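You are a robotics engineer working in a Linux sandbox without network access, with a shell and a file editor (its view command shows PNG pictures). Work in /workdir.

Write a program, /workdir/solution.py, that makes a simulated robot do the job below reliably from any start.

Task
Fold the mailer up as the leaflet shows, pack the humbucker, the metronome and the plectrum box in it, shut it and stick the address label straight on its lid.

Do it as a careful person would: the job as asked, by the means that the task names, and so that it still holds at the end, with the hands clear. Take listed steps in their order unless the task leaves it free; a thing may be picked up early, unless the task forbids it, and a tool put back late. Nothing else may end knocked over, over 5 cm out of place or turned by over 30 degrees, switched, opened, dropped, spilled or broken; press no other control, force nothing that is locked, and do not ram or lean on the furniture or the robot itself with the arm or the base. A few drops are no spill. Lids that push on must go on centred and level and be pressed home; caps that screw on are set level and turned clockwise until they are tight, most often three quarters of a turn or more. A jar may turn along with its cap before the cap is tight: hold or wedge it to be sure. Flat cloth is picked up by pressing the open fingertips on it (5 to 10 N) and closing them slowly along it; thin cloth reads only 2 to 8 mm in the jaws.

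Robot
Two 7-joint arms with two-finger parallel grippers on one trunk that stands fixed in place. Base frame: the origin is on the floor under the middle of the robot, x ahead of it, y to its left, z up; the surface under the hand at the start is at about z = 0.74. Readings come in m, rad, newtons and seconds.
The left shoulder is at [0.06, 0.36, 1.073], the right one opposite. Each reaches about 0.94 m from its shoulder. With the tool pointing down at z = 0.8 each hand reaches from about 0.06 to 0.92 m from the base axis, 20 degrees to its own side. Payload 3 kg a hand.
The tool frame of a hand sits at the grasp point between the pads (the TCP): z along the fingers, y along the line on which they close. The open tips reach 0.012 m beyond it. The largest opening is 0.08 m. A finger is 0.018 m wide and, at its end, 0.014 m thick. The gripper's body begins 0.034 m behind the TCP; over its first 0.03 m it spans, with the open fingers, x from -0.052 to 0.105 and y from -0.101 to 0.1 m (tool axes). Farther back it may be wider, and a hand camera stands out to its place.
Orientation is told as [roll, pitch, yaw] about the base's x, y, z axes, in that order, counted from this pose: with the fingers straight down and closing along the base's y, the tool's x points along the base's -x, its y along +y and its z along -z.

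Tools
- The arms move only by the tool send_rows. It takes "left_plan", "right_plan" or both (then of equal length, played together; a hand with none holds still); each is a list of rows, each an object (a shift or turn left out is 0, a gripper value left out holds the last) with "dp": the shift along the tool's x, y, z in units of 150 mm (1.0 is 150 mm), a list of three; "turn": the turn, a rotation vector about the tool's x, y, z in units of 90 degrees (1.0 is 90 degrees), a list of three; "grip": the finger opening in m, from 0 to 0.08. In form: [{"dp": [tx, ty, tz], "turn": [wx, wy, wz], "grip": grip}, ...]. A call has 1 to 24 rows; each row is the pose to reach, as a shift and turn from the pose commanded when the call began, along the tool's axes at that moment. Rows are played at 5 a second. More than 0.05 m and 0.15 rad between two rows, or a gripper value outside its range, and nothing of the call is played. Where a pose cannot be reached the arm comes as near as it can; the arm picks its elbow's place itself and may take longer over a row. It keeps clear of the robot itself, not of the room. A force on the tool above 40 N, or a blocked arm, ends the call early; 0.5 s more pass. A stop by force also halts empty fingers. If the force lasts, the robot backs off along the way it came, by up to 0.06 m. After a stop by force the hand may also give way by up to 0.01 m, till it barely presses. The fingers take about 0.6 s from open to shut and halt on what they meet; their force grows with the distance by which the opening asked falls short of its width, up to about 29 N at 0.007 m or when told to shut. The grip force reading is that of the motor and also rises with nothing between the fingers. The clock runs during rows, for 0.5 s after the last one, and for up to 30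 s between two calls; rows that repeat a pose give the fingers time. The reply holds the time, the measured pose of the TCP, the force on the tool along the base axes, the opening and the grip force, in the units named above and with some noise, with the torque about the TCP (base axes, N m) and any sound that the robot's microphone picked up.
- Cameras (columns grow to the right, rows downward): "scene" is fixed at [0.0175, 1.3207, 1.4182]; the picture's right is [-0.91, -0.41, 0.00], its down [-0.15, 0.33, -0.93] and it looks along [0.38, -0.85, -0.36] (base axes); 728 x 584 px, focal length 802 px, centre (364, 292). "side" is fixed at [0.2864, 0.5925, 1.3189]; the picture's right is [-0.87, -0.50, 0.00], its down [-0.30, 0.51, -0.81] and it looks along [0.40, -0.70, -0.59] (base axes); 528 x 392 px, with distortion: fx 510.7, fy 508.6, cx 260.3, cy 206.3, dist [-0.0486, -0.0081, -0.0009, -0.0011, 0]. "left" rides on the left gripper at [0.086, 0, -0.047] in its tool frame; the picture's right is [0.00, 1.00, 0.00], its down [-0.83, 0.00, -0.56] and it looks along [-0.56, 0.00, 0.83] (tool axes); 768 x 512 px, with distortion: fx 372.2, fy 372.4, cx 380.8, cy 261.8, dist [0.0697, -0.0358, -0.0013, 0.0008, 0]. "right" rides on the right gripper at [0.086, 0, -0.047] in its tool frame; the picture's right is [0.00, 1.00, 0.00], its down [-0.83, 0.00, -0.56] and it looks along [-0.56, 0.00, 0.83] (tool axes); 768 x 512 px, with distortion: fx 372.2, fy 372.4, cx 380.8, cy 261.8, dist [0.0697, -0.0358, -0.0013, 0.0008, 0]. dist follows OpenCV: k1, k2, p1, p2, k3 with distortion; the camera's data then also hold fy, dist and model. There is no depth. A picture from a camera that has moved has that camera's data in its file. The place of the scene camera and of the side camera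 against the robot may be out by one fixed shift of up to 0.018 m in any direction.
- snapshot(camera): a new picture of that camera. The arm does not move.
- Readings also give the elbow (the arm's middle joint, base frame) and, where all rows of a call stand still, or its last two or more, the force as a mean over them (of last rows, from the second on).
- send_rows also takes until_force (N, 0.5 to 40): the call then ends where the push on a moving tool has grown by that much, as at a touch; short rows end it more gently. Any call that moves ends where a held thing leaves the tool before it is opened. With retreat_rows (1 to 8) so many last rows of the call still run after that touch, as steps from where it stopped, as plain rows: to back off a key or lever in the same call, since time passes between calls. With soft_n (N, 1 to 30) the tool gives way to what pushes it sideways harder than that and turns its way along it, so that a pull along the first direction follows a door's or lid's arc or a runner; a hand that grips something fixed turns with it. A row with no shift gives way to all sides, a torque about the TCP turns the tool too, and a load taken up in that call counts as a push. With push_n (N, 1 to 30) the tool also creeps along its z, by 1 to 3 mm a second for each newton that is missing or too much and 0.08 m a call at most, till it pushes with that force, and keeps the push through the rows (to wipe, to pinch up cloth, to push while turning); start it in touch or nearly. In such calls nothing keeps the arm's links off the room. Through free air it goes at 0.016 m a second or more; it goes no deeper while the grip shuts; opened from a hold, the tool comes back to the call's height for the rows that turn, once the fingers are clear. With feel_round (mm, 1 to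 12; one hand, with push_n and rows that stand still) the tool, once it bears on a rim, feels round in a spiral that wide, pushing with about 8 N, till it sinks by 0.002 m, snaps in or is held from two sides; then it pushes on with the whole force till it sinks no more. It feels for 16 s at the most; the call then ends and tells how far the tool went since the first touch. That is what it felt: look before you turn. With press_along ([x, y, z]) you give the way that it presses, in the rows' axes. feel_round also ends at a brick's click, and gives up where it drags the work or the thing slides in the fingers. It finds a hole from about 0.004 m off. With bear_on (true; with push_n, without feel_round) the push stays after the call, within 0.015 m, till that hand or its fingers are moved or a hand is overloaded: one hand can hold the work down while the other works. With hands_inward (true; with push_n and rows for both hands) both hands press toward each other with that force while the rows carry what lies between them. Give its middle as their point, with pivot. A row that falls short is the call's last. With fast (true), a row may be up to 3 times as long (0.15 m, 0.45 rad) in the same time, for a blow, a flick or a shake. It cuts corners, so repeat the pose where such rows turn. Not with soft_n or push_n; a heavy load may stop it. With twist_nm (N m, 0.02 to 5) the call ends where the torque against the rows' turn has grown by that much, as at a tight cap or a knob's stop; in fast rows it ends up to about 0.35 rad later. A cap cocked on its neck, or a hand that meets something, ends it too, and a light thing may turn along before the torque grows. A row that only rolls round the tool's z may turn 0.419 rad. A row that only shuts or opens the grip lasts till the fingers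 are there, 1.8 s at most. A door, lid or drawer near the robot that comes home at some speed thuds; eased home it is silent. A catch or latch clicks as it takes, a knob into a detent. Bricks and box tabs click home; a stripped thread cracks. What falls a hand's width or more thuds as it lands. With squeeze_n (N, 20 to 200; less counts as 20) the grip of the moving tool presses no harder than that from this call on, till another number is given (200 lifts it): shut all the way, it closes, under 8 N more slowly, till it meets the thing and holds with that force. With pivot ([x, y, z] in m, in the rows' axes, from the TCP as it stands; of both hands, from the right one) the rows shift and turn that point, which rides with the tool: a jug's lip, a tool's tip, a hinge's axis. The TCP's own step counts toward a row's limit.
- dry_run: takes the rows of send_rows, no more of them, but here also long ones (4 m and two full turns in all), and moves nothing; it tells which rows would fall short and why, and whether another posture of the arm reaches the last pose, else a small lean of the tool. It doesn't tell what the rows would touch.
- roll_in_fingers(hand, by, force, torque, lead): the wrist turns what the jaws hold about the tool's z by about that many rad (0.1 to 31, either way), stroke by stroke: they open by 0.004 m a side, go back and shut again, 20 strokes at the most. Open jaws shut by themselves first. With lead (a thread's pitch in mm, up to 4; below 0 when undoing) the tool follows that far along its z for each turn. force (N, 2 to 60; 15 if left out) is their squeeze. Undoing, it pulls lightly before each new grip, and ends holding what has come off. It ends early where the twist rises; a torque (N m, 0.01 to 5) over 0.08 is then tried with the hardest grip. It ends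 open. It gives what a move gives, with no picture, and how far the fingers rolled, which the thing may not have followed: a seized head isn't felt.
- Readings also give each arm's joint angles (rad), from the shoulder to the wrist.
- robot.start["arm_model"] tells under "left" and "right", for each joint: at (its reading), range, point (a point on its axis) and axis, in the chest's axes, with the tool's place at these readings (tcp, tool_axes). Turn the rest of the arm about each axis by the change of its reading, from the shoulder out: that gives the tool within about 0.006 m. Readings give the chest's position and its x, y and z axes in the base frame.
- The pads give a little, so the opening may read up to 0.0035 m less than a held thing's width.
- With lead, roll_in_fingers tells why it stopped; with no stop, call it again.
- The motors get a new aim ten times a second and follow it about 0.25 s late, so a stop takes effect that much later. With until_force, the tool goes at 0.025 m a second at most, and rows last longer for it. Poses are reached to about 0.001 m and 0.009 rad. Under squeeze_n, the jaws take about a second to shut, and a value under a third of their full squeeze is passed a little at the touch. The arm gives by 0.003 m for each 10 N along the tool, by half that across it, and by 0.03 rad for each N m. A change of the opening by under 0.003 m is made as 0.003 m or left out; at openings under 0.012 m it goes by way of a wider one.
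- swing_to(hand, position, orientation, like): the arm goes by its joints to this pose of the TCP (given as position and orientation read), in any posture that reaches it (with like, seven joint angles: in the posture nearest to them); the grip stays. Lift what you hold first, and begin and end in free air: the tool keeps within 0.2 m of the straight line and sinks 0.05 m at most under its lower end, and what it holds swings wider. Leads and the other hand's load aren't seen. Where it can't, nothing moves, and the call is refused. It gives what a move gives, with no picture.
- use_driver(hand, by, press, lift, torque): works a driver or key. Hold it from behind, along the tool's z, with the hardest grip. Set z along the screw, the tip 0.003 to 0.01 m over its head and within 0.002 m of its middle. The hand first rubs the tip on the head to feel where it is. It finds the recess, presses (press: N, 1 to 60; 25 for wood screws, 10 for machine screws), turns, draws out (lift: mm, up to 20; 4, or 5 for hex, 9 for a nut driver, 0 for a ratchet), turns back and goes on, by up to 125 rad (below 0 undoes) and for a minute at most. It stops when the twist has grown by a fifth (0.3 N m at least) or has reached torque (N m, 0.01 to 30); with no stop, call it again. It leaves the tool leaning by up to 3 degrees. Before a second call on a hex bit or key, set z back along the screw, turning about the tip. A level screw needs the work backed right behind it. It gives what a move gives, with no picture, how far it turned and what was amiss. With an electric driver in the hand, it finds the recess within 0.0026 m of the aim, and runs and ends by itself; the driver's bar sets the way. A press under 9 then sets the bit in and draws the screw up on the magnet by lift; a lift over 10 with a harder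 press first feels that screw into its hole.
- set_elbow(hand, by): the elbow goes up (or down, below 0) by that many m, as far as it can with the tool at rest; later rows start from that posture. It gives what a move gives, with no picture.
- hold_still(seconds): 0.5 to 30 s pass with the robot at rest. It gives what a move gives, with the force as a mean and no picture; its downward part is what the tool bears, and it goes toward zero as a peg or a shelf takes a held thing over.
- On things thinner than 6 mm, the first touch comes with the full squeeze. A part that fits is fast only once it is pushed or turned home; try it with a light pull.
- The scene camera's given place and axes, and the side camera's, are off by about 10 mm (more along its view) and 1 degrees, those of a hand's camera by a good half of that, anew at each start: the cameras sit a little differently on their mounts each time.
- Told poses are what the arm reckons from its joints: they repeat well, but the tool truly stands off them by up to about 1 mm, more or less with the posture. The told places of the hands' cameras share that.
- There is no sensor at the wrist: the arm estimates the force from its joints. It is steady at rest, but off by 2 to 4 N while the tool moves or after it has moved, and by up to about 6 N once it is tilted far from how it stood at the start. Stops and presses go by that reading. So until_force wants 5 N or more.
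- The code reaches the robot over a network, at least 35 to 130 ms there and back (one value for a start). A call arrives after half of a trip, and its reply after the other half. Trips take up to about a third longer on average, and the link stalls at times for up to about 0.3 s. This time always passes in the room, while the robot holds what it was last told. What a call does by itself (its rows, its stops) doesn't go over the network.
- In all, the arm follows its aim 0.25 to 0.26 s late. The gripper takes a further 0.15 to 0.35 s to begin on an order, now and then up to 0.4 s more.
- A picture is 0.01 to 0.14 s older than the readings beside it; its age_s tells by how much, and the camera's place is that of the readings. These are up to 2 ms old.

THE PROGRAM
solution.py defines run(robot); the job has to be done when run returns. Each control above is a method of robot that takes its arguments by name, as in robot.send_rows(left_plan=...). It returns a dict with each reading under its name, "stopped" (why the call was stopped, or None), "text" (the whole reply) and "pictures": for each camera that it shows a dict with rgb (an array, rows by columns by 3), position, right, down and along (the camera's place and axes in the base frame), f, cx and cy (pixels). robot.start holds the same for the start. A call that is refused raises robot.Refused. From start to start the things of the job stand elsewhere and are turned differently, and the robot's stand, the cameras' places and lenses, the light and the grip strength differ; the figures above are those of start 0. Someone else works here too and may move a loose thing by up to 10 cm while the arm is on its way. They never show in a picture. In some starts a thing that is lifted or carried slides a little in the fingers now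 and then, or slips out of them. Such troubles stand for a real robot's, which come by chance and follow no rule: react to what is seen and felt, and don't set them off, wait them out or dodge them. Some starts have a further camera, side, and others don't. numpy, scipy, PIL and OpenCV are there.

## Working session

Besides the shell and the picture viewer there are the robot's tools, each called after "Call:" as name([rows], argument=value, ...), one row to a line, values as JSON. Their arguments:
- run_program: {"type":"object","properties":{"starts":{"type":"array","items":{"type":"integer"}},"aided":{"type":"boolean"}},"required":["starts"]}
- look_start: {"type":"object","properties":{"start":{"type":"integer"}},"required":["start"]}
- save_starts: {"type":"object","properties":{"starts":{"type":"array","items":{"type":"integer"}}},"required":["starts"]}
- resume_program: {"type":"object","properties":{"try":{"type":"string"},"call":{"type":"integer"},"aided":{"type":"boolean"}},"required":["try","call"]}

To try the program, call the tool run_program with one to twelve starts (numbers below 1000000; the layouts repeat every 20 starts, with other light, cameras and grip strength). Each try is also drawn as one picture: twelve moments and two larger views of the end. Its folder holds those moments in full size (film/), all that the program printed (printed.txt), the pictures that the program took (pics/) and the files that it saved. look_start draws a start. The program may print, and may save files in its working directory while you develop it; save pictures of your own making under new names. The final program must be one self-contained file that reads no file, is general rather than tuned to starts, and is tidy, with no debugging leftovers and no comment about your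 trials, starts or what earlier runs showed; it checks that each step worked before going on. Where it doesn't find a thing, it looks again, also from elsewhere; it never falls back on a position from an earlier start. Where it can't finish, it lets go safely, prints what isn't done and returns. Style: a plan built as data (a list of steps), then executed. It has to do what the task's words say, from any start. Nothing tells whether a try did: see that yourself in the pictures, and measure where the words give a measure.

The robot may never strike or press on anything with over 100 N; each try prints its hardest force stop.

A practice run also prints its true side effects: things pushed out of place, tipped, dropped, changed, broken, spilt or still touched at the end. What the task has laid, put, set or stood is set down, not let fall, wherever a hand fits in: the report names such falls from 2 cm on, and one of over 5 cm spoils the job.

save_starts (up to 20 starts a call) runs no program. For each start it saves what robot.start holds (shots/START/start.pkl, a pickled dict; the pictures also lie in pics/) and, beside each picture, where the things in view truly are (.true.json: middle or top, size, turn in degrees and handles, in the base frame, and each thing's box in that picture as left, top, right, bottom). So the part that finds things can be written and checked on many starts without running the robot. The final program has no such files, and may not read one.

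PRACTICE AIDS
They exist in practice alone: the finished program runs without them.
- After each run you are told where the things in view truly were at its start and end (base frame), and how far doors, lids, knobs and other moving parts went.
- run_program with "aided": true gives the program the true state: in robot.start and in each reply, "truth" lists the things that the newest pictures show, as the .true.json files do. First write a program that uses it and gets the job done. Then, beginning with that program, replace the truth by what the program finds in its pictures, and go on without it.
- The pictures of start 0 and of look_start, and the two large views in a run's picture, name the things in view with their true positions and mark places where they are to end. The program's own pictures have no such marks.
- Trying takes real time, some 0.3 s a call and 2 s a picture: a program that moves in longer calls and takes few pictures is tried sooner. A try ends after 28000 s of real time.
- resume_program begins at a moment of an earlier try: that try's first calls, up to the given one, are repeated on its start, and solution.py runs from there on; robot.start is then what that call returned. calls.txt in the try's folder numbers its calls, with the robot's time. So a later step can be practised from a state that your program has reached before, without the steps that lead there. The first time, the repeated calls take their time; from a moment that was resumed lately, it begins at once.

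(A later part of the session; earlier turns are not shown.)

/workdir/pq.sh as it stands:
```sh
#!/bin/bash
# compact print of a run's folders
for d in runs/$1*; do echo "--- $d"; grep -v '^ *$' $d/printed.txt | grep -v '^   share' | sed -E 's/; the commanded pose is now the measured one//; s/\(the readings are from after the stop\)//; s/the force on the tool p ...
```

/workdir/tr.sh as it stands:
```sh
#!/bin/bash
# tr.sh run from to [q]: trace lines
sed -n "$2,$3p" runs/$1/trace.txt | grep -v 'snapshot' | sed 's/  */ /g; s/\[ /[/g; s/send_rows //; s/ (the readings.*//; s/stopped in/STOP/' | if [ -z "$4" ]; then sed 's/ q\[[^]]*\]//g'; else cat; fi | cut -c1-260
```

```bash
cd /workdir; for s in 22 94; do ./pq.sh 067_start$s | grep -v "^   edge"; done
```

```text
--- runs/067_start22
== 0 find the things (call 0, t 0)
   mailer [534.5 -41.7 113.3] err [-0.5  0.3  0.3]  | 
   humb [409.5 290.8  86.5] true [409. 287. -94.] metr [548.5 252.1 -79. ] true [547. 250. -79.] plec [702.1  53.3  67.4] true [ 701.   53. -112.] addr [ 675.  -322.4  -8
== 1 make room (call 41, t 43)
   mailer [534.5 -41.7 113.3] err [-0.5  0.3  0.3]  | 
   humb [410.  306.9 -98.1] true [409. 307. -98.] metr [711.5 252.1  60.5] true [711. 251.  60.] plec [738.8 160.1  59.8] true [ 738.  158. -120.] addr [ 675.  -322.4  -8
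== 2 lay out the blank (call 98, t 116)
   [108] lay_out_blank/move: stopped in row 5 (right hand): 40 N 
Trouble while trying to lay out the blank: stopped in row 5 (right hand): 40 N 
   [109] back_off: stopped in row 1 (right hand): 40 N 
   [133] lay_out_blank/move: stopped in row 4 (right hand): 40 N 
Trouble while trying to lay out the blank: stopped in row 4 (right hand): 40 N 
   mailer [421.2  40.8 270.7] err [  0.2   0.8 359.7]  | 
== 3 raise the back wall (call 208, t 299)
   mailer [418.   40.9 271. ] err [  0.    0.9 360. ] bw25/24 | 
== 4 fold the front wall (call 228, t 332)
   mailer [421.8  40.3 271.4] err [ -4.2   1.3 359.4] f23/nan fw79/79 bw24/23 | 
== 5 fold the back wall (call 251, t 378)
   mailer [421.7  40.7 271. ] err [ -0.3   0.7 360. ] bw82/82 fw79/79 l9/10 | 
== 6 fold and lock the left end (call 271, t 433)
   [317] fold_end/lock_end/square_up: stopped in row 8 (left hand): the held thing left the tool
   [405] fold_end/lock_end:  heard: click
   mailer [510.6  -4.5 -90.2] err [-0.4  1.5 -0.2] bw89/88 fw93/90 l6/7 | 
== 7 fold and lock the right end (call 420, t 678)
   [460] fold_end/lock_end: stopped in row 4 (right hand): the held thing left the tool
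   [462] fold_end/lock_end: stopped in row 3 (right hand): 40 N 
Trouble while trying to fold and lock the right end: stopped in row 3 (right hand): 40 N 
   [505] fold_end/lock_end/roll_side_wall:  heard: click
   mailer [511.2  60.7 -90.7] err [0.2 1.7 0.3] rwt90/81 riw90/98 bw89/89 fw93/90 l7/7 | 
== 8 pack the metronome (call 523, t 847)
   mailer [513.6  61.  -91.3] err [ 0.6  2.  -0.3] l6/7 rwt90/81 riw90/98 bw90/89 fw93/90 | 
   humb [410.  306.9 -98.1] true [409. 307. -98.] metr [515.2 101.6  -0.7] true [517. 102.  -1.] plec [738.8 160.1  59.8] true [ 738.  158. -120.] addr [ 675.  -322.4  -8
== 9 pack the plectrum box (call 562, t 894)
   mailer [518.  59. -89.] err [-0.  1. -0.] l6/7 rwt90/81 riw90/98 bw90/89 fw93/90 | 
   humb [410.  306.9 -98.1] true [409. 307. -98.] metr [515.2 101.6  -0.7] true [520. 100.   1.] plec [516.2  19.9  -1.3] true [518.  18.  -1.] addr [ 675.  -322.4  -81.9
== 10 pack the humbucker (call 602, t 954)
   mailer [523.2  60.8 -90. ] err [ 0.2  1.8 -0. ] l6/7 rwt90/81 riw90/98 bw90/89 fw93/90 | 
   humb [521.5  59.    1. ] true [522.  60.   1.] metr [515.2 101.6  -0.7] true [527. 108.  -2.] plec [516.2  19.9  -1.3] true [524.   4.   2.] addr [ 675.  -322.4  -81.9
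== 11 fold the lid's left wing (call 648, t 1021)
   mailer [522.2  61.  -90.2] err [ 0.2  2.  -0.2] l6/7 llw94/88 rwt90/81 riw90/98 bw90/89 fw93/90 | 
== 12 fold the lid's right wing (call 676, t 1072)
   mailer [535.   60.5 -90.5] err [-0.   1.5 -0.5] l6/7 rlw92/89 llw93/87 rwt90/81 riw90/98 bw90/89 fw93/90 | 
== 13 crease the tuck flap (call 704, t 1122)
   mailer [535.3  60.8 -90.5] err [ 0.3  1.8 -0.5] l7/7 tf26/25 rlw91/89 llw93/87 rwt90/81 riw90/98 bw90/89 fw93/90 | 
== 14 fold the tuck flap (call 730, t 1169)
   mailer [535.6  59.4 -90.4] err [ 0.6  0.4 -0.4] l7/7 tf48/48 rlw91/89 llw93/87 rwt90/81 riw90/98 bw90/89 fw93/90 | 
== 15 shut the lid (call 755, t 1210)
   [774] shut_lid: stopped in row 1 (right hand): 44 N 
Trouble while trying to shut the lid: stopped in row 1 (right hand): 44 N 
   [817] shut_lid: stopped in row 1 (right hand): the held thing left the tool
   mailer [518.   59.5 -98.1] err [-1.   2.5 -0.1] l89/89 tf90/91 rlw90/89 llw90/88 rwt90/81 riw90/98 bw91/91 fw93/89 | 
== 16 lay the label on the lid (call 835, t 1341)
   label in hand [514.   43.  -98.4] meant [515.6  42.6 -98.1]
   true label {'centre': [0.515, 0.042, 0.803], 'yaw': -98.0, 'tilt': 3, 'foot_top_z': [0.793, 0.814]}
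   label on lid [517.   45.3 -98.1] {'centre': [0.518, 0.045, 0.794], 'yaw': -98.0, 'tilt': 3, 'foot_top_z': [0.792, 0.796]}
   mailer [518.   59.5 -98.1] err [-3.   0.5 -0.1] l89/91 tf90/88 rlw90/89 llw90/89 rwt90/82 riw90/98 bw91/91 fw93/89 | 
   humb [521.5  59.    1. ] true [521.  60.  -8.] metr [515.2 101.6  -0.7] true [533. 107. -10.] plec [516.2  19.9  -1.3] true [513.   4.  -6.] addr [ 675.3 -323.4  -82. 
== 17 press the label on straight (call 863, t 1393)
   label on lid [517.   45.3 -98.1] {'centre': [0.518, 0.045, 0.794], 'yaw': -98.0, 'tilt': 3, 'foot_top_z': [0.792, 0.796]}
   label on lid [517.8  45.9 -98.1] {'centre': [0.519, 0.045, 0.794], 'yaw': -98.0, 'tilt': 3, 'foot_top_z': [0.792, 0.796]}
   mailer [518.   59.5 -98.1] err [-4.  -0.5 -0.1] l89/91 tf90/88 rlw90/89 llw90/89 rwt90/82 riw90/98 bw91/91 fw93/89 | 
   humb [521.5  59.    1. ] true [521.  60.  -8.] metr [515.2 101.6  -0.7] true [534. 107. -10.] plec [516.2  19.9  -1.3] true [514.   4.  -6.] addr [ 675.3 -323.4  -82. 
The mailer is packed, shut and labelled.
--- runs/067_start94
== 0 find the things (call 0, t 0)
   mailer [583.7 -28.8 -86.3] err [ 0.7  0.2 -0.3]  | 
   humb [739.7 331.9  18.2] true [738. 331.  18.] metr [612.6 272.5 -45.8] true [613. 271. -46.] plec [704.4 207.7 -18.8] true [704. 207. 161.] addr [ 591.2 -382.9 -106.6
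== 1 make room (call 41, t 46)
   mailer [583.7 -28.8 -86.3] err [ 0.7  0.2 -0.3]  | 
   humb [739.7 331.9  18.2] true [738. 331.  18.] metr [590.7 350.4  -7.6] true [592. 350.  -8.] plec [710.4 231.6  -6.8] true [711. 231. 173.] addr [ 591.2 -382.9 -106.6
== 2 lay out the blank (call 79, t 96)
   mailer [527.9  40.7 -89.2] err [-0.1  0.7 -0.2]  | 
== 3 raise the back wall (call 101, t 129)
   mailer [525.   42.5 -87.5] err [0.  0.5 0.5] bw25/24 | 
== 4 fold the front wall (call 121, t 162)
   mailer [529.2  41.6 -87. ] err [-3.8  0.6 -0. ] f24/nan fw80/79 bw24/23 | 
== 5 fold the back wall (call 143, t 210)
   mailer [529.5  42.  -87.5] err [0.5 1.  0.5] bw82/82 fw80/79 l9/10 | 
== 6 fold and lock the left end (call 166, t 273)
   [299] fold_end/lock_end:  heard: click
   mailer [519.8  12.2 -90. ] err [-0.2  1.2  0. ] lwt90/84 bw88/88 fw94/90 l6/7 | 
== 7 fold and lock the right end (call 314, t 520)
   [360] fold_end/lock_end:  heard: click
   mailer [521.6  59.1 -90.6] err [0.6 0.1 0.4] lwt90/84 bw90/89 fw93/90 l6/7 | 
== 8 pack the metronome (call 376, t 628)
   mailer [525.6  59.7 -91.6] err [ 0.6 -0.3 -0.6] l7/7 lwt90/84 bw89/89 fw93/90 | 
   humb [739.7 331.9  18.2] true [738. 331.  18.] metr [525.5 100.1  -0.6] true [529.  99.  -1.] plec [710.4 231.6  -6.8] true [711. 231. 173.] addr [ 591.2 -382.9 -106.6
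== 9 pack the plectrum box (call 431, t 693)
   mailer [528.4  58.5 -89.8] err [0.4 0.5 0.2] l7/7 lwt90/84 bw89/89 fw94/90 | 
   humb [739.7 331.9  18.2] true [738. 331.  18.] metr [525.5 100.1  -0.6] true [531.  98.   1.] plec [527.9  18.7  -1.6] true [529.  18. 179.] addr [ 591.2 -382.9 -106.6
== 10 pack the humbucker (call 468, t 741)
   mailer [533.3  57.9 -89.8] err [ 0.3 -0.1  0.2] l6/7 lwt90/84 bw90/89 fw94/90 | 
   humb [531.9  58.5   0.2] true [533.  58.   0.] metr [525.5 100.1  -0.6] true [538. 108.  -1.] plec [527.9  18.7  -1.6] true [ 536.    6. -178.] addr [ 591.2 -382.9 -10
== 11 fold the lid's left wing (call 507, t 798)
   mailer [533.7  57.3 -89.7] err [0.7 0.3 0.3] l5/7 llw94/90 lwt90/84 bw90/89 fw93/90 | 
== 12 fold the lid's right wing (call 535, t 849)
   mailer [539.1  58.2 -89.8] err [0.1 0.2 0.2] l5/7 rlw92/86 llw94/90 lwt90/84 bw90/89 fw93/90 | 
== 13 crease the tuck flap (call 563, t 901)
   mailer [539.5  59.6 -89.7] err [0.5 1.6 0.3] l7/7 tf26/25 rlw92/86 llw94/90 bw90/89 fw93/90 | 
== 14 fold the tuck flap (call 589, t 948)
   mailer [539.3  59.7 -89.6] err [0.3 0.7 0.4] l6/7 tf50/48 rlw91/86 llw93/90 bw90/89 fw93/90 | 
== 15 shut the lid (call 614, t 988)
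   [635] shut_lid: stopped in row 1 (right hand): the held thing left the tool
   mailer [538.5  60.8 -90. ] err [0.5 1.8 0. ] l90/90 tf90/90 rlw90/89 llw90/90 bw91/91 fw94/89 | 
== 16 lay the label on the lid (call 653, t 1052)
   label in hand [537.6  43.2 -89.7] meant [538.5  43.8 -90. ]
   true label {'centre': [0.538, 0.045, 0.805], 'yaw': -90.0, 'tilt': 1, 'foot_top_z': [0.795, 0.816]}
   label on lid [541.8  45.9 -89.2] {'centre': [0.542, 0.045, 0.794], 'yaw': -89.0, 'tilt': 3, 'foot_top_z': [0.792, 0.796]}
   mailer [538.5  60.8 -90. ] err [-4.5 -0.2  0. ] l90/91 tf90/88 rlw90/89 llw90/90 bw91/91 fw94/89 | 
   humb [531.9  58.5   0.2] true [543.  61.   0.] metr [525.5 100.1  -0.6] true [549. 111.  -1.] plec [527.9  18.7  -1.6] true [ 546.    8. -178.] addr [ 590.1 -386.  -10
== 17 press the label on straight (call 681, t 1105)
   label on lid [541.8  45.9 -89.2] {'centre': [0.542, 0.045, 0.794], 'yaw': -89.0, 'tilt': 3, 'foot_top_z': [0.792, 0.796]}
   label on lid [542.5  46.2 -89.1] {'centre': [0.543, 0.046, 0.794], 'yaw': -89.0, 'tilt': 3, 'foot_top_z': [0.792, 0.796]}
   mailer [538.5  60.8 -90. ] err [-5.5 -0.2 -1. ] l90/92 tf90/88 rlw90/89 llw90/89 bw91/91 fw94/89 | 
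   humb [531.9  58.5   0.2] true [544.  61.   0.] metr [525.5 100.1  -0.6] true [549. 112.  -1.] plec [527.9  18.7  -1.6] true [ 547.    9. -178.] addr [ 590.1 -386.  -10
The mailer is packed, shut and labelled.
```

```bash
cd /workdir; f() { grep -n "square_up" runs/$1/trace.txt | head -1 | cut -d' ' -f1 | cut -d: -f2; }; for r in 067_start29 067_start50 066_start5; do n=$(f $r); echo "--- $r"; ./tr.sh $r $((n-2)) $((n+30)) | grep -v "hold_still\|swing_to" | sed 's/fold_end\///; s/lock_end\///' | cut -c1-150; done
```

```text
--- 067_start29
281 roll_side_wall t=502.8 L p[490.9 94.1 784.7] F[-0.8 -0.2 4.6] w28.6 R p[458.5 -59.3 785.4] F[-3.3 -1.8 16. ] w2.7 
282 roll_side_wall t=504.2 L p[490.8 98.3 780. ] F[-2.5 0.4 13.3] w21.7 R p[458.5 -59.1 785.4] F[-2.4 -1.7 15.2] w2.7 
283 square_up t=505.8 L p[492.3 99.7 770. ] F[-0.5 0.4 18.1] w18.6 R p[458.5 -59.1 785.3] F[-2.6 -2.3 15.4] w2.7 
284 square_up/leave_front_wall t=506.7 L p[492.1 99.8 769.4] F[-0.9 0.8 17.2] w18.4 R p[458.2 -59. 785.3] F[0.9 -1.7 3.6] w2.7 
285 square_up/leave_front_wall/grip t=507.9 L p[492.1 100. 769.1] F[-0.5 0.4 15.6] w18.0 R p[457.6 -58.6 784.6] F[-1.4 0.3 1. ] w29.8 
286 square_up/leave_front_wall t=510.2 L p[491.7 101.1 766.8] F[0.8 3.1 7.9] w17.8 R p[435.4 -92. 916.1] F[-0.3 0.3 -0.4] w29.8 
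289 square_up/leave_front_wall/swing t=516.7 L p[491.3 101.6 765.7] F[0.8 3. 6.7] w16.8 R p[510.4 -190.5 982.3] F[-0.4 -0.1 0.5] w80.0 
290 square_up t=521.9 L p[491.2 101.4 765.7] F[0.6 3.7 6.3] w16.9 R p[613.1 -17.6 942.2] F[0.9 2.1 1.4] w80.0 
291 square_up t=524.2 L p[490.5 100.4 765.6] F[-0.7 0.6 5.3] w16.7 R p[543.1 -18.1 950.8] F[2.5 0.3 0.6] w80.0 
292 square_up t=525.4 L p[490.6 103.3 765.2] F[-0.8 0.9 5.8] w9.5 R p[543.3 -18. 950.7] F[2.9 0.2 0.4] w80.0 
293 square_up t=526.7 L p[490.7 103.4 765.1] F[-4.9 0.3 16.1] w9.5 R p[543. -17.9 950.7] F[2.8 0.5 0. ] w80.0 
294 square_up t=531.6 L p[492. 103.4 765. ] F[-0.4 -0.2 13.9] w9.1 R p[510.6 -190.7 982.4] F[-0.4 1.8 0. ] w80.0 
297 square_up/take_front_wall/swing t=536.2 L p[492.3 103.4 764.9] F[0.4 -0.6 12.8] w9.0 R p[431.1 -90.2 935.4] F[-0.2 0.1 1.2] w46.0 
298 square_up/take_front_wall t=538.8 L p[492.4 103.5 764.9] F[-1.1 -0.1 15. ] w9.0 R p[452. -57.6 785.1] F[-1.7 -0.2 0.3] w30.0 
299 square_up/take_front_wall/pinch/grip t=540.2 L p[492.6 103.6 764.8] F[0.3 0.9 14.3] w9.1 R p[452.5 -57.6 784.9] F[-0.3 -0.3 0.1] w2.7 
300 square_up/take_front_wall t=541.3 L p[492.6 103.7 764.8] F[0.6 1.1 14.6] w9.1 R p[458.7 -57.6 785.1] F[-1.7 -2.6 4.3] w2.9 
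301 square_up t=542.3 L p[492.6 103.7 764.7] F[0.1 1.5 14.7] w9.1 R p[460.5 -57.5 785.1] F[-2.2 -3. 8.5] w2.9 
302 lock_end t=543.6 L p[492.7 103.2 764.4] F[1.9 4. 15.2] w12.2 R p[460.5 -57.5 785. ] F[-3.2 -3. 9.4] w2.9 
303 lock_end t=544.8 L p[492.6 103.9 764.4] F[2. 3.4 15.5] w9.0 R p[460.5 -57.4 785. ] F[-3.3 -3.1 9.6] w2.9 
304 lock_end t=546.0 L p[492.6 103.7 764.1] F[0.9 4.6 15.4] w12.2 R p[460.5 -57.4 785. ] F[-3.8 -3.4 11.1] w2.9 
305 lock_end t=547.3 L p[492.5 104. 764.3] F[-2.1 1.3 16.5] w9.3 R p[460.6 -57.4 785. ] F[-2.9 -2.3 9.7] w2.9 
306 lock_end t=548.5 L p[492.6 103.3 764.1] F[-0.6 5.6 18.1] w13.4 R p[460.6 -57.4 785. ] F[-2.8 -2.6 9.3] w2.9 
307 lock_end t=549.8 L p[492.6 104. 764. ] F[-1.3 3.4 18.6] w9.2 R p[460.6 -57.3 785. ] F[-2.8 -2.1 9.3] w2.9 
308 lock_end t=551.0 L p[492.7 104. 764. ] F[0. 5. 18.] w12.2 R p[460.6 -57.3 785. ] F[-3.4 -2.8 10.4] w2.9 
309 lock_end t=553.1 L p[489.4 154.4 866. ] F[-0.9 0.7 -1.6] w30.2 R p[460.7 -56.9 785.2] F[-2.3 -1.9 9.3] w2.9 
312 swing t=558.7 L p[509.6 210. 982.4] F[0.9 1.4 -1.6] w80.0 R p[460.7 -56.8 785.2] F[-2.2 -1.1 9.1] w2.9 
313 leave_front_wall t=559.6 L p[509.7 210. 982.3] F[0.9 1.3 -1.7] w80.0 R p[459. -57. 785.] F[0.7 0.9 4.7] w2.9 
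--- 067_start50
256 roll_side_wall t=427.0 L p[490.7 95.2 783.8] F[-1.5 -2.5 6.2] w30.0 R p[458.4 -58.8 784.2] F[-1.6 -2. 16. ] w2.9 
257 roll_side_wall t=428.2 L p[491. 98.3 777.2] F[-1.2 -4.7 8.2] w24.2 R p[458.1 -57.9 784.3] F[-1.4 -1. 15.5] w2.9 
258 square_up t=430.3 L p[492.1 99.5 771.7] F[-3.3 0.1 24. ] w20.9 R p[458.1 -57.9 784.3] F[-0.4 -0.2 14.6] w2.9 
259 square_up/leave_front_wall t=431.1 L p[492.1 99.6 771. ] F[-3.3 0. 23.1] w20.7 R p[457.8 -57.9 784.3] F[2.5 1. 3.1] w2.9 
260 square_up/leave_front_wall/grip t=432.2 L p[492.1 99.7 770.5] F[-2.7 0.1 21.9] w20.5 R p[457.1 -57.6 783.4] F[0.6 -1.2 1. ] w29.9 
261 square_up/leave_front_wall t=434.4 L p[492.5 100.2 769. ] F[-0.3 -0.7 16.6] w19.8 R p[435.6 -92.2 914.9] F[1.3 0.6 1.3] w29.9 
264 square_up/leave_front_wall/swing t=439.1 L p[492.2 101.1 768.2] F[-0.1 0.7 15. ] w18.1 R p[510.1 -189.8 982. ] F[0.3 0.9 -0.5] w79.5 
265 square_up t=444.4 L p[491.9 101.7 765.3] F[-0.8 0.4 9. ] w17.6 R p[613.4 -17.2 942. ] F[1.4 -1.2 1.8] w79.5 
266 square_up t=446.5 L p[491.1 101.4 765.2] F[-1.5 0.8 7.6] w17.0 R p[543.6 -16.8 950.6] F[3. -0.6 3.1] w79.5 
267 square_up t=448.2 L p[490.6 104.1 765.3] F[-1.3 -1.3 6.9] w9.3 R p[543.5 -16.3 949.9] F[3.6 1.2 1.3] w79.6 
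268 square_up t=449.3 L p[490.8 104. 765. ] F[-4.5 -0.4 16.4] w9.2 R p[543.2 -16.9 950. ] F[3.5 -0.7 1.1] w79.8 
269 square_up t=454.2 L p[491.1 104.3 764.6] F[-3.2 -0.6 15.7] w9.1 R p[509.9 -189.6 981.8] F[0.1 -0.7 0.3] w79.5 
272 square_up/take_front_wall/swing t=458.3 L p[491.5 104.3 764.5] F[-2.2 -0.6 16.3] w9.0 R p[430.9 -91.7 935.9] F[0.9 -0.2 1.8] w45.5 
273 square_up/take_front_wall t=460.8 L p[491.8 104.3 764.6] F[-3.4 -0.3 15.5] w9.0 R p[452.9 -58.5 785.2] F[0.5 1.4 1. ] w29.5 
274 square_up/take_front_wall/pinch/grip t=461.9 L p[492.3 104.6 764.5] F[-1.6 -0.4 14.8] w9.1 R p[452.5 -58.6 785.1] F[-0.9 -0.1 1.3] w2.9 
275 square_up/take_front_wall t=462.9 L p[492.6 104.9 764.4] F[-0.9 -0.5 13.9] w9.1 R p[459. -58.5 785.3] F[-2.2 -1.8 6. ] w2.9 
276 square_up t=463.8 L p[492.6 104.9 764.4] F[0. -0.5 13.2] w9.1 R p[460.2 -58.6 785.3] F[-4.5 -2.7 11.8] w2.9 
277 lock_end t=464.9 L p[492.6 104.4 764. ] F[-0.4 2.5 16.6] w12.2 R p[460.3 -58.6 785.3] F[-4.7 -3.2 11. ] w2.9 
278 lock_end t=466.1 L p[492.7 105. 764. ] F[-0.8 0.2 15. ] w9.1 R p[460.4 -58.5 785.3] F[-4.5 -3.7 11.6] w2.9 
279 lock_end t=467.2 L p[492.6 104.4 763.9] F[-2.1 3.4 18. ] w12.3 R p[460.5 -58.5 785.3] F[-4. -2.9 10.4] w2.9 
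280 lock_end t=468.4 L p[492.7 104.7 764. ] F[0.9 0.7 16.6] w9.2 R p[460.5 -58.5 785.2] F[-4. -3.4 11.1] w2.9 
281 lock_end t=469.5 L p[492.8 104. 763.8] F[-1.5 5.5 21.3] w13.4 R p[460.6 -58.5 785.2] F[-3.7 -2.8 10.4] w2.9 
282 lock_end t=470.7 L p[492.8 104.7 763.9] F[-3. 2.2 19.4] w9.2 R p[460.7 -58.5 785.2] F[-3.5 -3. 10.9] w2.9 
283 lock_end t=471.8 L p[492.9 104.9 763.8] F[-2.5 5.3 23. ] w12.2 R p[460.7 -58.5 785.2] F[-3.1 -3.1 10.1] w2.9 
284 lock_end t=473.8 L p[489.5 155.1 866.1] F[0. 0.2 -0.2] w30.2 R p[461.9 -57.6 785.1] F[0.8 -1.1 9.5] w2.9 
287 swing t=479.4 L p[509.8 209.7 982. ] F[-0.7 -2. 0.7] w79.8 R p[462. -57.6 785.1] F[0.5 -0.4 10.1] w2.9 
288 leave_front_wall t=480.1 L p[509.9 209.7 981.9] F[-0.7 -2. 0.8] w79.8 R p[459.8 -57.9 785.1] F[3.4 2. 3.6] w2.9 
--- 066_start5
233 roll_side_wall t=411.1 L p[490.5 90.8 782.9] F[1. 1.9 2.9] w28.7 R p[459.3 -64. 784.4] F[0.5 -1.9 16.1] w2.9 
234 roll_side_wall t=412.5 L p[490.9 93.8 777.5] F[0.9 -0.8 9.1] w21.5 R p[459.2 -64. 784.4] F[1. -1.9 15.7] w2.9 
235 square_up t=414.1 L p[492. 95.1 770.8] F[-2.2 1.8 19.9] w18.0 R p[459.2 -64. 784.3] F[1.4 -1.6 15.1] w2.9 
236 square_up/leave_front_wall t=414.9 L p[492. 95.1 769.8] F[-1.5 2.4 19.2] w18.0 R p[459.1 -63.9 784.4] F[2.1 -1.7 2.6] w2.9 
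237 square_up/leave_front_wall/grip t=416.8 L p[492.3 95.2 768.3] F[-0.4 1.3 15.8] w17.7 R p[458.5 -62.9 784.2] F[-0.6 0. 1.4] w29.9 
238 square_up/leave_front_wall t=418.8 L p[492.1 95.4 767.3] F[1.1 0.8 11.5] w17.1 R p[435.9 -96.6 915.5] F[1.4 2.6 1.3] w29.9 
241 square_up/leave_front_wall/swing t=425.0 L p[491.9 96. 765.3] F[0.3 0.9 8.9] w16.8 R p[510.3 -194.8 982.1] F[-0.1 0.6 3.1] w80.0 
242 square_up t=430.2 L p[491.8 96. 765.2] F[0.3 0.6 7.9] w16.8 R p[613.6 -22.4 941.7] F[2.6 1.2 3.9] w80.0 
243 square_up t=433.6 L p[490.3 95.8 764.8] F[-0.7 0.3 1.6] w16.5 R p[543.1 -22.1 949.8] F[3.3 0.8 3.7] w80.0 STOP row 8 (left hand): the held thing l
244 square_up t=434.4 L p[491. 96.6 764.9] F[-2.3 0.2 6.5] w16.5 R p[543.1 -22.2 951.1] F[3.5 0.6 3. ] w80.0 
245 square_up t=436.1 L p[490.7 100. 764.6] F[-0.4 -1. 4.8] w9.0 R p[543.3 -22. 951.1] F[4. 1.8 3.2] w80.0 
246 square_up t=437.4 L p[490.8 99.9 764.5] F[-4.7 2.3 14.2] w9.0 R p[543. -22.3 951.2] F[4.1 1.2 3.1] w80.0 
247 square_up t=442.2 L p[491.8 99.5 764.4] F[-3. 0.9 12.9] w9.0 R p[510.5 -195.5 982.5] F[0.1 0. 1.4] w80.0 
250 square_up/take_front_wall/swing t=446.5 L p[492.3 99.3 764.3] F[-0.4 -0.2 10. ] w9.0 R p[431.3 -96. 935.9] F[-0.4 -0.3 1.1] w46.1 
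251 square_up/take_front_wall t=449.0 L p[492.5 99.4 764.2] F[0.9 -1.6 10.1] w9.0 R p[451.8 -63.4 784.4] F[1. 1.1 2. ] w29.9 
252 square_up/take_front_wall/pinch/grip t=450.4 L p[492.4 99.4 764.2] F[-1.3 0. 13.2] w9.0 R p[452. -63.3 784.7] F[2.5 3.2 2.4] w2.9 
253 square_up/take_front_wall t=451.4 L p[492.5 99.5 764.2] F[-0.7 0.4 12.6] w9.0 R p[458.3 -63.2 785.2] F[-1.5 -3.5 9.2] w2.9 
254 square_up t=452.4 L p[492.5 99.6 764.2] F[-0.8 0.2 14.2] w9.0 R p[459.8 -63. 785.2] F[-2.7 -1.4 10.8] w2.9 
255 press_home t=454.2 L p[492.7 97.8 764.1] F[0.3 -0.5 13.9] w13.0 R p[459.9 -63. 785. ] F[-1.8 -1.6 11.7] w2.9 
256 press_home t=455.4 L p[492.4 100. 764.4] F[0. 1.7 15.2] w9.0 R p[459.9 -62.8 785.1] F[-1.2 -1.7 11.7] w2.9 
257 press_home t=456.6 L p[492.3 99. 762. ] F[1. 1.4 13.8] w11.9 R p[459.9 -62.8 785.1] F[-0.7 -1.4 11.7] w2.9 heard: click
258 fold_end t=458.6 L p[490.2 149.7 866.2] F[0. -0.1 -0.2] w29.9 R p[460. -62.8 785.1] F[-0.9 -2.3 11.4] w2.9 
261 swing t=464.3 L p[509.7 205. 982. ] F[-0.1 1.4 0.9] w79.5 R p[460. -62.6 785.1] F[-1.3 -1.1 12.1] w2.9 
262 leave_front_wall t=465.1 L p[509.8 205. 981.9] F[0. 1.3 0.8] w79.5 R p[458.9 -62.8 785.2] F[1.8 -0.6 5.5] w2.9 
263 leave_front_wall/grip t=466.8 L p[509.8 205. 981.9] F[-0.1 1.4 0.9] w79.5 R p[458.5 -62.8 785.1] F[2.3 -0.3 1.3] w29.9 
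264 leave_front_wall t=468.6 L p[510. 205.1 981.8] F[0.1 1.1 1.4] w79.5 R p[452. -96.4 916.5] F[1.6 2.1 2.2] w29.9 
```

```bash
cd /workdir; ./tr.sh 067_start27 46 52 | cut -c1-150; ./tr.sh 067_start27 68 71 | cut -c1-150; echo; ./tr.sh 067_start43 222 237 q | sed 's/fold_end\///; s/lock_end\///' | cut -c1-260; echo; ./tr.sh 067_start50 104 112 | cut -c1-150; echo; ./tr.sh 067_start22 104 112 | cut -c1-150;  ./tr.sh 067_start22 130 135 | cut -c1-150; grep edge runs/067_start{50,22,71,43}/printed.txt | cut -c1-250
```

```text
46 hold_still make_room/pick/sight/views_from/wait t=56.7 L p[610.2 311.7 922. ] F[-0.3 -1.8 2.1] w79.9 R p[560.2 -189.9 1042.3] F[0.9 -0.5 0.8] w79.9
48 make_room/pick/draw_clear t=60.2 L p[611.5 313.9 777.9] F[-0.6 0.4 1.6] w0.0 R p[560.1 -189.8 1042.4] F[1. -0.8 0.9] w79.9 
49 make_room/pick/draw_clear t=62.0 L p[611.1 313.6 770. ] F[-2.7 1. 7.7] w0.0 R p[560.1 -189.9 1042.4] F[1.1 -0.9 0.6] w79.9 
50 make_room/pick/draw_clear t=63.3 L p[613.1 299.6 770.3] F[-0.1 -1. 0.3] w0.0 R p[560.2 -189.9 1042.4] F[1.2 -0.7 1. ] w79.9 STOP row 4 (left hand):
51 back_off t=64.8 L p[613.3 299.7 773.4] F[-0.5 2. -0.3] w45.4 R p[560.2 -189.8 1042.3] F[1.1 -0.7 0.7] w79.9 
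52 back_off t=68.7 L p[614.1 300.1 1000.3] F[0.3 1.3 -0.7] w45.4 R p[560.3 -189.8 1042.3] F[1.2 -0.7 0.6] w79.9 
68 make_room/pick/draw_clear t=91.9 L p[612.8 309.2 778.2] F[-0.4 0.5 1.7] w0.0 R p[479.5 -239.9 1042. ] F[0.3 -2. 0.7] w79.9 
69 make_room/pick/draw_clear t=93.7 L p[613.3 308.9 770. ] F[-1.4 0.7 7.8] w0.0 R p[479.5 -239.9 1042. ] F[0.6 -2.2 0.6] w79.9 
70 make_room/pick/draw_clear t=94.9 L p[613.3 299.1 770.1] F[1. 2.4 1.7] w0.0 R p[479.6 -239.9 1042. ] F[0.9 -2. 0.6] w79.9 STOP row 3 (left hand): th
71 back_off t=96.4 L p[613. 299.1 772.9] F[3.1 1. -0.1] w44.6 R p[479.6 -239.9 1041.9] F[0.8 -1.9 0.7] w79.9 

222 roll_side_wall t=388.5 L p[471.9 174.6 813.6] F[-1.8 2. -0.1] w10.0 q[0.32, 0.32, -0.09, 2.48, 1.5, 0.83, -1.11] R p[449.5 -53.6 784.9] F[-2.7 -5.2 12.8] w3.0 q[0.3, 0.46, 0.4, 2.4, 1.06, 0.16, -1.97] 
223 roll_side_wall t=389.9 L p[471.9 169.6 807.7] F[-1.2 1.8 -1.2] w44.8 q[0.31, 0.35, -0.09, 2.47, 1.52, 0.87, -1.14] R p[449.5 -53.6 784.8] F[-2.5 -5.6 12.5] w3.0 q[0.3, 0.46, 0.4, 2.4, 1.06, 0.16, -1.97] 
224 roll_side_wall t=391.2 L p[471.6 160.1 800.7] F[-1.1 2.3 0.5] w59.6 q[0.32, 0.38, -0.07, 2.46, 1.56, 0.86, -1.15] R p[449.5 -53.6 784.8] F[-2.4 -5. 11.1] w3.0 q[0.3, 0.46, 0.4, 2.4, 1.06, 0.16, -1.97] 
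225 roll_side_wall t=392.7 L p[472.3 142.9 800.8] F[-1.3 2. -0.4] w54.8 q[0.34, 0.38, -0.05, 2.44, 1.58, 0.84, -1.14] R p[449.6 -53.5 784.8] F[-2.8 -5.8 13. ] w3.0 q[0.3, 0.46, 0.4, 2.4, 1.06, 0.16, -1.97] 
226 roll_side_wall t=393.8 L p[472.2 125.3 805.3] F[-1.8 5.3 -1.9] w47.4 q[0.38, 0.37, -0.03, 2.44, 1.6, 0.77, -1.09] R p[449.7 -53.5 784.8] F[-2.3 -5.4 12.6] w3.0 q[0.3, 0.46, 0.4, 2.4, 1.07, 0.15, -1.97] 
227 roll_side_wall t=395.3 L p[472. 110.3 808.2] F[-0.6 3.6 0.2] w42.5 q[0.41, 0.36, -0.01, 2.42, 1.59, 0.71, -1.04] R p[449.7 -53.6 784.8] F[-2.8 -6.9 13.5] w3.0 q[0.3, 0.46, 0.4, 2.4, 1.07, 0.15, -1.97] 
228 roll_side_wall t=396.5 L p[471.7 102.3 802.2] F[-1.7 2.7 1.8] w42.5 q[0.59, 0.36, -0.02, 2.41, 1.25, 0.4, -0.61] R p[449.8 -53.5 784.7] F[-1.8 -6.5 12.1] w3.0 q[0.3, 0.46, 0.4, 2.4, 1.07, 0.15, -1.97] 
229 roll_side_wall t=398.8 L p[477.8 99.4 794.3] F[-0.9 0.1 3.4] w38.5 q[0.38, 0.39, 0.18, 2.44, 0.36, 0.24, 0.19] R p[449.8 -53.4 784.7] F[-0.9 -5.9 10.9] w3.0 q[0.3, 0.46, 0.4, 2.4, 1.07, 0.15, -1.97] 
230 roll_side_wall t=400.4 L p[480.7 100.4 782.8] F[-1. -0.2 3.7] w30.0 q[0.65, 0.43, -0.08, 2.39, 0.11, 0.33, 0.47] R p[449.8 -53.3 784.7] F[-2.7 -7.2 14.9] w3.0 q[0.3, 0.46, 0.4, 2.4, 1.07, 0.15, -1.97] 
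231 roll_side_wall t=401.7 L p[480.3 104.9 776.7] F[-3.2 -0.3 7.6] w21.1 q[0.65, 0.44, -0.09, 2.39, 0.11, 0.32, 0.47] R p[449.8 -53.1 784.8] F[-2.7 -6.9 13.5] w3.0 q[0.3, 0.46, 0.4, 2.4, 1.07, 0.15, -1.97] 
232 square_up t=403.3 L p[481.4 106.1 767.3] F[0.2 -2.1 12. ] w17.4 q[0.63, 0.47, -0.07, 2.39, 0.12, 0.29, 0.45] R p[449.8 -53.1 784.8] F[-1.6 -5.1 11.6] w3.0 q[0.3, 0.46, 0.4, 2.4, 1.07, 0.15, -1.97] 
233 square_up/leave_front_wall t=404.1 L p[481.4 106.2 766.9] F[0. -2.5 11.4] w17.0 q[0.63, 0.47, -0.07, 2.39, 0.12, 0.29, 0.45] R p[449.6 -53.1 784.8] F[1. -3.4 0.6] w3.0 q[0.3, 0.46, 0.4, 2.4, 1.07, 0.15, -1.97] 
234 square_up/leave_front_wall/grip t=405.4 L p[481. 106.2 765.9] F[0.4 -1.1 9.7] w17.0 q[0.63, 0.47, -0.07, 2.39, 0.12, 0.29, 0.45] R p[448.4 -53.2 783.9] F[-0.3 -2.1 -0.6] w30.0 q[0.31, 0.46, 0.4, 2.4, 1.05, 0.15, -1.96] 
235 square_up/leave_front_wall t=406.7 L p[480.4 106.5 765.3] F[-0.2 0.4 -0.6] w17.0 q[0.63, 0.47, -0.07, 2.39, 0.13, 0.28, 0.45] R p[440. -55.7 778.3] F[0.3 -4.1 -1.6] w30.0 q[-0.05, 0.65, 0.84, 2.38, 1.33, -0.25, -2.37] STOP row 3 (right ha
236 back_off t=407.5 L p[480.5 106.1 765.8] F[0. -0.3 -0.2] w56.2 q[0.62, 0.47, -0.06, 2.39, 0.13, 0.28, 0.45] R p[440. -56. 778.2] F[-0.1 -3.6 -2.2] w30.0 q[-0.04, 0.65, 0.83, 2.38, 1.33, -0.25, -2.37] STOP row 1 (left hand): the arm was blocked (forearm on t
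237 back_off t=409.0 L p[480.6 106. 765.1] F[-1.5 1.4 0.5] w61.8 q[0.62, 0.47, -0.06, 2.39, 0.13, 0.28, 0.45] R p[439.6 -56. 781. ] F[-1.5 -2.6 -0.7] w74.7 q[-0.02, 0.62, 0.81, 2.39, 1.34, -0.22, -2.37] 

104 hold_still lay_out_blank/look/views_from/wait t=132.5 L p[550.7 176.4 982.1] F[-0.6 -1.1 0.4] w79.8 R p[550.6 -223.2 981.9] F[0.3 0.5 0. ] w80.0 
107 lay_out_blank/move t=136.8 L p[701.2 79. 755.4] F[-1.9 0.6 0.9] w0.0 R p[402.3 -124.3 756. ] F[1.2 0.2 0.3] w0.0 
108 lay_out_blank/move t=137.9 L p[700.9 78.7 753.5] F[-0.3 -1.2 0.7] w0.0 R p[402.1 -124. 753.8] F[0.7 0.4 0.4] w0.0 
109 lay_out_blank/move t=144.5 L p[589.3 142.9 753.7] F[0.4 5.2 0.8] w0.0 R p[437.5 -176.1 753.1] F[-1.7 -5.2 0.9] w8.7 STOP row 18 (right hand): the 
110 back_off t=145.7 L p[592.3 149.6 757.6] F[8.8 17.8 2. ] w40.6 R p[435.1 -179.2 752.4] F[-7.4 -14.3 5.4] w0.0 
111 back_off t=149.7 L p[587.7 140.8 1000.6] F[-1.7 -0.6 -0.4] w45.2 R p[437.4 -174.1 752.5] F[0.8 -0.1 -0.3] w0.0 
112 back_off t=150.9 L p[587.7 140.8 1000.4] F[-1.8 -0.6 -0.2] w45.2 R p[437.8 -174.1 755.3] F[-0.3 -0.6 -0.4] w45.3 

106 lay_out_blank/move t=127.8 L p[536. 139.1 756.9] F[0.3 -1.4 1.5] w0.0 R p[531.9 -221.6 754.9] F[1. 0.2 0.7] w0.0 
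107 lay_out_blank/move t=128.9 L p[535.9 139.5 754.8] F[-0.8 -1.8 2.1] w0.0 R p[532.2 -221.6 752.9] F[1.1 0.3 0.9] w0.0 
108 lay_out_blank/move t=130.9 L p[511.1 136.1 754.6] F[0.7 -0.8 0.2] w0.0 R p[552.5 -210.1 752.6] F[0.9 0.9 0.2] w0.0 STOP row 5 (right hand): the fo
109 back_off t=131.5 L p[511.7 144.2 755.5] F[-0.2 5.7 -0.1] w40.7 R p[553.4 -218. 753.8] F[1.7 -7.4 0.4] w5.2 STOP row 1 (right hand): the force on t
110 back_off t=132.2 L p[511.4 136.4 754.9] F[0.2 0.7 3.6] w45.1 R p[553.4 -210.5 755.8] F[0.9 0.5 0.5] w50.0 
111 back_off t=136.2 L p[511.4 136.3 754.9] F[0. 1. 4.2] w44.8 R p[552.9 -211. 998.9] F[0.7 0.2 0. ] w50.0 
112 swing_to back_off/swing t=138.3 L p[479.6 240.5 1042.3] F[0.1 -0.7 1. ] w45.1 R p[553.1 -210.5 999. ] F[0.9 -0.7 0.2] w50.0 
130 lay_out_blank/move t=161.6 L p[495.6 164.3 755.5] F[-0.4 -0.7 1.6] w0.0 R p[548.2 -193.5 755.3] F[0.3 0.9 -0.1] w0.0 
131 lay_out_blank/move t=162.7 L p[495.9 164.5 753.3] F[-0.4 -1. 1.9] w0.0 R p[548.2 -193.8 752.8] F[0.5 1.1 0.1] w0.0 
132 lay_out_blank/move t=170.5 L p[348.4 82. 753.9] F[1.1 1.8 1. ] w0.0 R p[642.2 -79. 752.5] F[0.4 -0.2 0.4] w0.0 
133 lay_out_blank/move t=171.9 L p[338.5 67.7 754.3] F[-0.8 -1. 0.7] w0.0 R p[644.4 -65.4 752.5] F[0.4 -0.4 1.2] w0.0 STOP row 4 (right hand): the for
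134 back_off t=173.2 L p[338.6 68. 756.8] F[0.2 -1. 0.3] w44.8 R p[644.6 -65.2 752.5] F[1.1 0.2 0.6] w0.0 
135 back_off t=177.2 L p[338.8 68. 999.7] F[0.5 -0.8 -1.4] w44.8 R p[644.6 -65.2 752.5] F[1.3 0. 0.3] w0.0 
runs/067_start50/printed.txt:   edge 348.5 {'front': array([423.5,  40. , -90. ]), 'left': array([510.,  10., -90.]), 'right': array([510., 120., -90.]), 'packing': array([510.,  60., -90.])} [array([ 1.1, -3.4, -2. , -0.7, -0.8,  0. ]), array([ -4.2
runs/067_start22/printed.txt:   edge 349.5 {'front': array([424.5,  40. , -90. ]), 'left': array([510.,  -5., -90.]), 'right': array([510., 120., -90.]), 'packing': array([510.,  60., -90.])} [array([-1.7, -0.9, -2.2, -0.1,  0.3,  0.1]), array([-2.7,
runs/067_start71/printed.txt:   edge 250.0 {'front': array([325.,  40., -90.]), 'left': array([510.,  10., -90.]), 'right': array([460., 120., -90.]), 'packing': array([510.,  60., -90.])} [array([-2.9, -4.2,  7. , -0.1,  0.5,  0.3]), array([-2.7,  1
runs/067_start43/printed.txt:   edge 300.0 {'front': array([375.,  40., -90.]), 'left': array([500.,  15., -90.]), 'right': array([480., 135., -90.]), 'packing': array([510.,  60., -90.])} [array([ 7.1,  3.1,  5. , -0.7, -0.3, -0.2]), array([ 6.5, -3
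```

```bash
cd /workdir; ./tr.sh 067_start71 185 204 | grep -v "hold_still.*swing" | cut -c1-150; echo; ./tr.sh 067_start22 648 700 | grep -v "swing\|look" | cut -c1-150; echo; ./tr.sh 067_start22 766 776 | cut -c1-170
```

```text
186 swing_to fold_back_wall/swing t=284.7 L p[321.2 215.7 886.5] F[0.5 -1.3 1.1] w78.3 R p[450.4 -159.5 981.8] F[0.4 0.3 0.1] w80.0 
188 fold_back_wall/swing t=287.1 L p[320.5 216.4 886.5] F[0.4 -1.5 0.8] w68.3 R p[450.4 -159.6 981.8] F[0.5 0.3 0.1] w80.0 
189 fold_back_wall/bear t=288.9 L p[321. 215.8 760.2] F[-0.7 0.7 0.7] w68.3 R p[450.6 -159.9 982. ] F[1.1 0.5 -0.8] w80.0 
190 fold_back_wall/bear t=290.3 L p[320.5 216.2 756.1] F[1.3 0.2 25.9] w68.3 R p[450.3 -159.8 982.1] F[1.1 0.8 -0.7] w80.0 
191 fold_back_wall/bear t=291.5 L p[320.5 216.2 756.1] F[1.2 0. 27.3] w68.3 R p[450.3 -159.9 982.1] F[1.2 0.7 -0.8] w80.0 
192 fold_back_wall t=297.6 L p[320.4 216.2 756.1] F[0.6 0. 27.5] w68.3 R p[510.2 -5.5 889. ] F[2.2 -0.8 -0.3] w80.0 
193 fold_back_wall t=300.6 L p[318.8 216.8 756.1] F[-3.8 0.3 28.2] w68.3 R p[234.9 -14.2 872.5] F[3.5 0.9 1.8] w79.6 
194 hold_still fold_back_wall/wait t=326.2 L p[318.9 216.8 756.1] F[-3.2 0. 26.4] w68.3 R p[235.1 -14.1 872.9] F[3.4 -0.1 0.8] w79.8 
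195 fold_back_wall t=329.7 L p[319. 216.8 756. ] F[-3.3 0.6 30.1] w68.3 R p[460.8 -113.5 999.8] F[2. 1.1 -0.8] w80.0 
196 fold_back_wall/unbear t=330.7 L p[319.6 216.7 775.4] F[-1.2 1.7 -1. ] w68.3 R p[460.7 -112.6 999.8] F[3.4 -0.2 -0.7] w80.0 
197 hold_still fold_back_wall/unbear/wait t=331.8 L p[320.6 216.5 775.2] F[-0.9 2.2 -1.5] w68.3 R p[461. -112.9 999.6] F[3.5 0.1 -0.6] w80.0 
198 fold_back_wall/unbear t=333.4 L p[320.9 216.1 896.6] F[-0.6 0. -1.2] w68.3 R p[461.3 -113. 999.4] F[2.8 -1. 0.6] w80.0 
199 look/views_from/travel t=335.4 L p[450.4 239.7 982.8] F[-1.8 0.4 -0.9] w80.0 R p[460.9 -112.8 999.5] F[2.3 -0.9 -0.3] w80.0 
200 swing_to look/views_from/travel/swing t=337.8 L p[450.2 239.8 982.8] F[-0.8 0.2 -0.3] w80.0 R p[450.8 -160. 981.7] F[-0.1 -0.5 -1. ] w80.0 
202 look/views_from/travel/swing t=339.8 L p[450.2 239.8 982.9] F[-1.1 0. -0.2] w80.0 R p[449.4 -160.6 982.5] F[-1. -0.8 -1.8] w80.0 
203 hold_still look/views_from/wait t=340.9 L p[450.3 239.8 982.8] F[-0.9 0.1 -0.2] w80.0 R p[449.6 -160.5 982.5] F[-1. -0.7 -1.8] w80.0 

649 fold_wing t=1024.7 L p[523.1 260.6 982.6] F[-0.2 0.1 1.4] w79.5 R p[450.6 -140.8 1051.4] F[0.5 1.2 0.6] w79.5 
653 fold_wing t=1031.5 L p[523.2 261.1 982. ] F[1. 0.7 0.5] w79.5 R p[560.7 58.6 922.6] F[1.3 0.8 1.4] w49.6 
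654 fold_wing/pinch/grip t=1032.7 L p[523.2 260.9 981.9] F[0.8 0.7 0.5] w79.5 R p[560.6 58.4 922.6] F[1.1 0.6 1.6] w2.6 
655 fold_wing t=1033.5 L p[523. 260.9 982. ] F[1.4 1. 0.4] w79.5 R p[567.9 58.3 923.1] F[-0.3 1.4 5.1] w2.6 
656 fold_wing t=1036.4 L p[522.9 260.8 982.1] F[1.3 0.1 0.1] w79.5 R p[583.8 58.4 922.9] F[-0.3 3.3 15.4] w2.6 
657 fold_wing t=1037.8 L p[522.9 260.9 982.2] F[1.2 0.1 0.2] w79.5 R p[584.7 58.4 922.6] F[0.1 3.2 20.6] w2.6 
661 fold_wing t=1048.2 L p[553.7 129.1 857.9] F[-1.9 6.3 1.2] w0.0 R p[585.5 58. 922. ] F[1.5 2.1 20.2] w2.6 
662 hold_still fold_wing/wait t=1054.7 L p[553.7 128.8 857.8] F[-1.8 5.2 1.1] w0.0 R p[585.5 57.6 921.9] F[1.4 1.1 20.2] w2.6 
663 fold_wing t=1057.1 L p[557.2 224.2 920.9] F[0.3 0.1 -0.2] w0.0 R p[585.4 57.7 921.8] F[1.3 0.7 19.8] w2.6 
667 fold_wing t=1063.7 L p[523.4 260.4 982.4] F[0.4 1.4 1.3] w79.9 R p[583.9 58.5 928.1] F[-0.1 2. 1.1] w29.6 
668 fold_wing t=1065.0 L p[523.7 260.3 982. ] F[0.8 1.3 1.1] w79.9 R p[567.6 21.6 992.9] F[0.4 0.5 1.3] w39.6 
677 fold_wing t=1074.8 L p[523.6 260.7 982. ] F[0.2 0.9 0.9] w79.9 R p[521.2 -138.6 982. ] F[0.2 1.5 0.9] w79.5 
681 fold_wing t=1080.4 L p[561.6 63.3 922.7] F[-0.7 0.5 2. ] w50.0 R p[521.4 -139. 982.2] F[0.3 1.1 0.2] w79.5 
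682 fold_wing/pinch/grip t=1081.8 L p[561.4 62.8 922.4] F[-0.7 0.6 2.1] w2.6 R p[521.5 -139. 982.1] F[0.3 1. 0. ] w79.5 
683 fold_wing t=1082.5 L p[566.5 62.5 922.9] F[-1.6 1.9 3.8] w2.6 R p[521.3 -139. 982.2] F[0.5 1. 0. ] w79.5 
684 fold_wing t=1085.5 L p[583.2 62.6 922.3] F[-2.9 1. 18.4] w2.6 R p[521.1 -139.1 982.3] F[0.7 0.9 -0.2] w79.5 
685 fold_wing t=1086.8 L p[583.8 62.5 922.1] F[-2.3 0.8 19.6] w2.6 R p[521.2 -139.1 982.3] F[0.8 1. -0.1] w79.5 
689 fold_wing t=1097.5 L p[584.3 62.6 921.7] F[0.1 0. 18.9] w2.6 R p[552.8 -7.6 858.9] F[-0.1 -0.7 2.6] w0.0 
690 hold_still fold_wing/wait t=1104.1 L p[584.8 62.9 921.4] F[0. 1.2 19.3] w2.6 R p[552.8 -7.5 858.6] F[-0.1 0.2 2.2] w0.0 
691 fold_wing t=1106.4 L p[584.7 62.9 921.4] F[-0.4 2.1 19.3] w2.6 R p[555.6 -103.1 920.8] F[0.2 1.6 1.8] w0.0 
695 fold_wing t=1113.3 L p[583.4 62.4 928.4] F[0.7 0.6 -0.1] w29.6 R p[521.9 -138.7 981.6] F[0.8 2.3 0.1] w79.9 
696 fold_wing t=1115.0 L p[566.3 100.4 993.1] F[0.3 0.3 0.4] w39.6 R p[521.9 -138.5 981.6] F[0.4 2.2 0.3] w79.9 

766 shut_lid t=1234.7 L p[537.6 162.6 805.5] F[0.3 -1.2 20.9] w67.7 R p[506.5 59.4 872.1] F[3.5 -0.7 5.9] w41.8 
767 shut_lid t=1236.1 L p[537.5 162.6 805.5] F[0.4 -1. 21.6] w67.7 R p[500.6 59.8 862.9] F[3.7 0. 6.7] w39.2 
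768 shut_lid t=1237.0 L p[537.5 162.7 805.5] F[0.6 -1.2 21. ] w67.7 R p[504. 60.5 854.2] F[-2. -0.4 5.9] w44.4 
769 shut_lid t=1238.0 L p[537.6 162.5 805.5] F[0.2 -1.4 21.8] w67.7 R p[509.4 60.6 846.4] F[-2. 0.4 5. ] w44.4 
770 shut_lid t=1239.5 L p[537.6 162.4 805.5] F[0.5 -1.8 21.7] w67.7 R p[513.6 60.1 841.8] F[-1.2 0.9 6. ] w40.0 
771 shut_lid t=1240.4 L p[537.7 162.4 805.5] F[0. -1.3 21.9] w67.7 R p[512.3 60.3 838.9] F[3. 0. 11.2] w40.7 
772 shut_lid t=1241.4 L p[537.6 162.4 805.4] F[0.7 -2.3 20.6] w67.3 R p[511.3 60.5 835.7] F[7.1 -1.6 21.7] w41.8 
773 shut_lid t=1242.8 L p[537.5 162.4 805.4] F[-0.3 -1.7 21.6] w67.7 R p[510.6 60.5 833.8] F[15.4 0.2 28.4] w41.8 
774 shut_lid t=1243.9 L p[537. 162.7 805.9] F[-1.1 1.3 2.3] w67.7 R p[511. 60.3 836.9] F[0.4 -2.1 9.2] w34.8 STOP row 1 (right hand): the force on the tool passed its lim
775 back_off t=1245.1 L p[537.8 162.9 808. ] F[0.3 0.2 -1.2] w79.9 R p[510.6 60.6 836. ] F[-0.7 -1.6 7.6] w35.2 
776 back_off t=1249.2 L p[537.5 220.9 999. ] F[1. 1.2 0.3] w79.9 R p[510.8 60.7 835.5] F[0. -1.1 6.2] w34.8 
```

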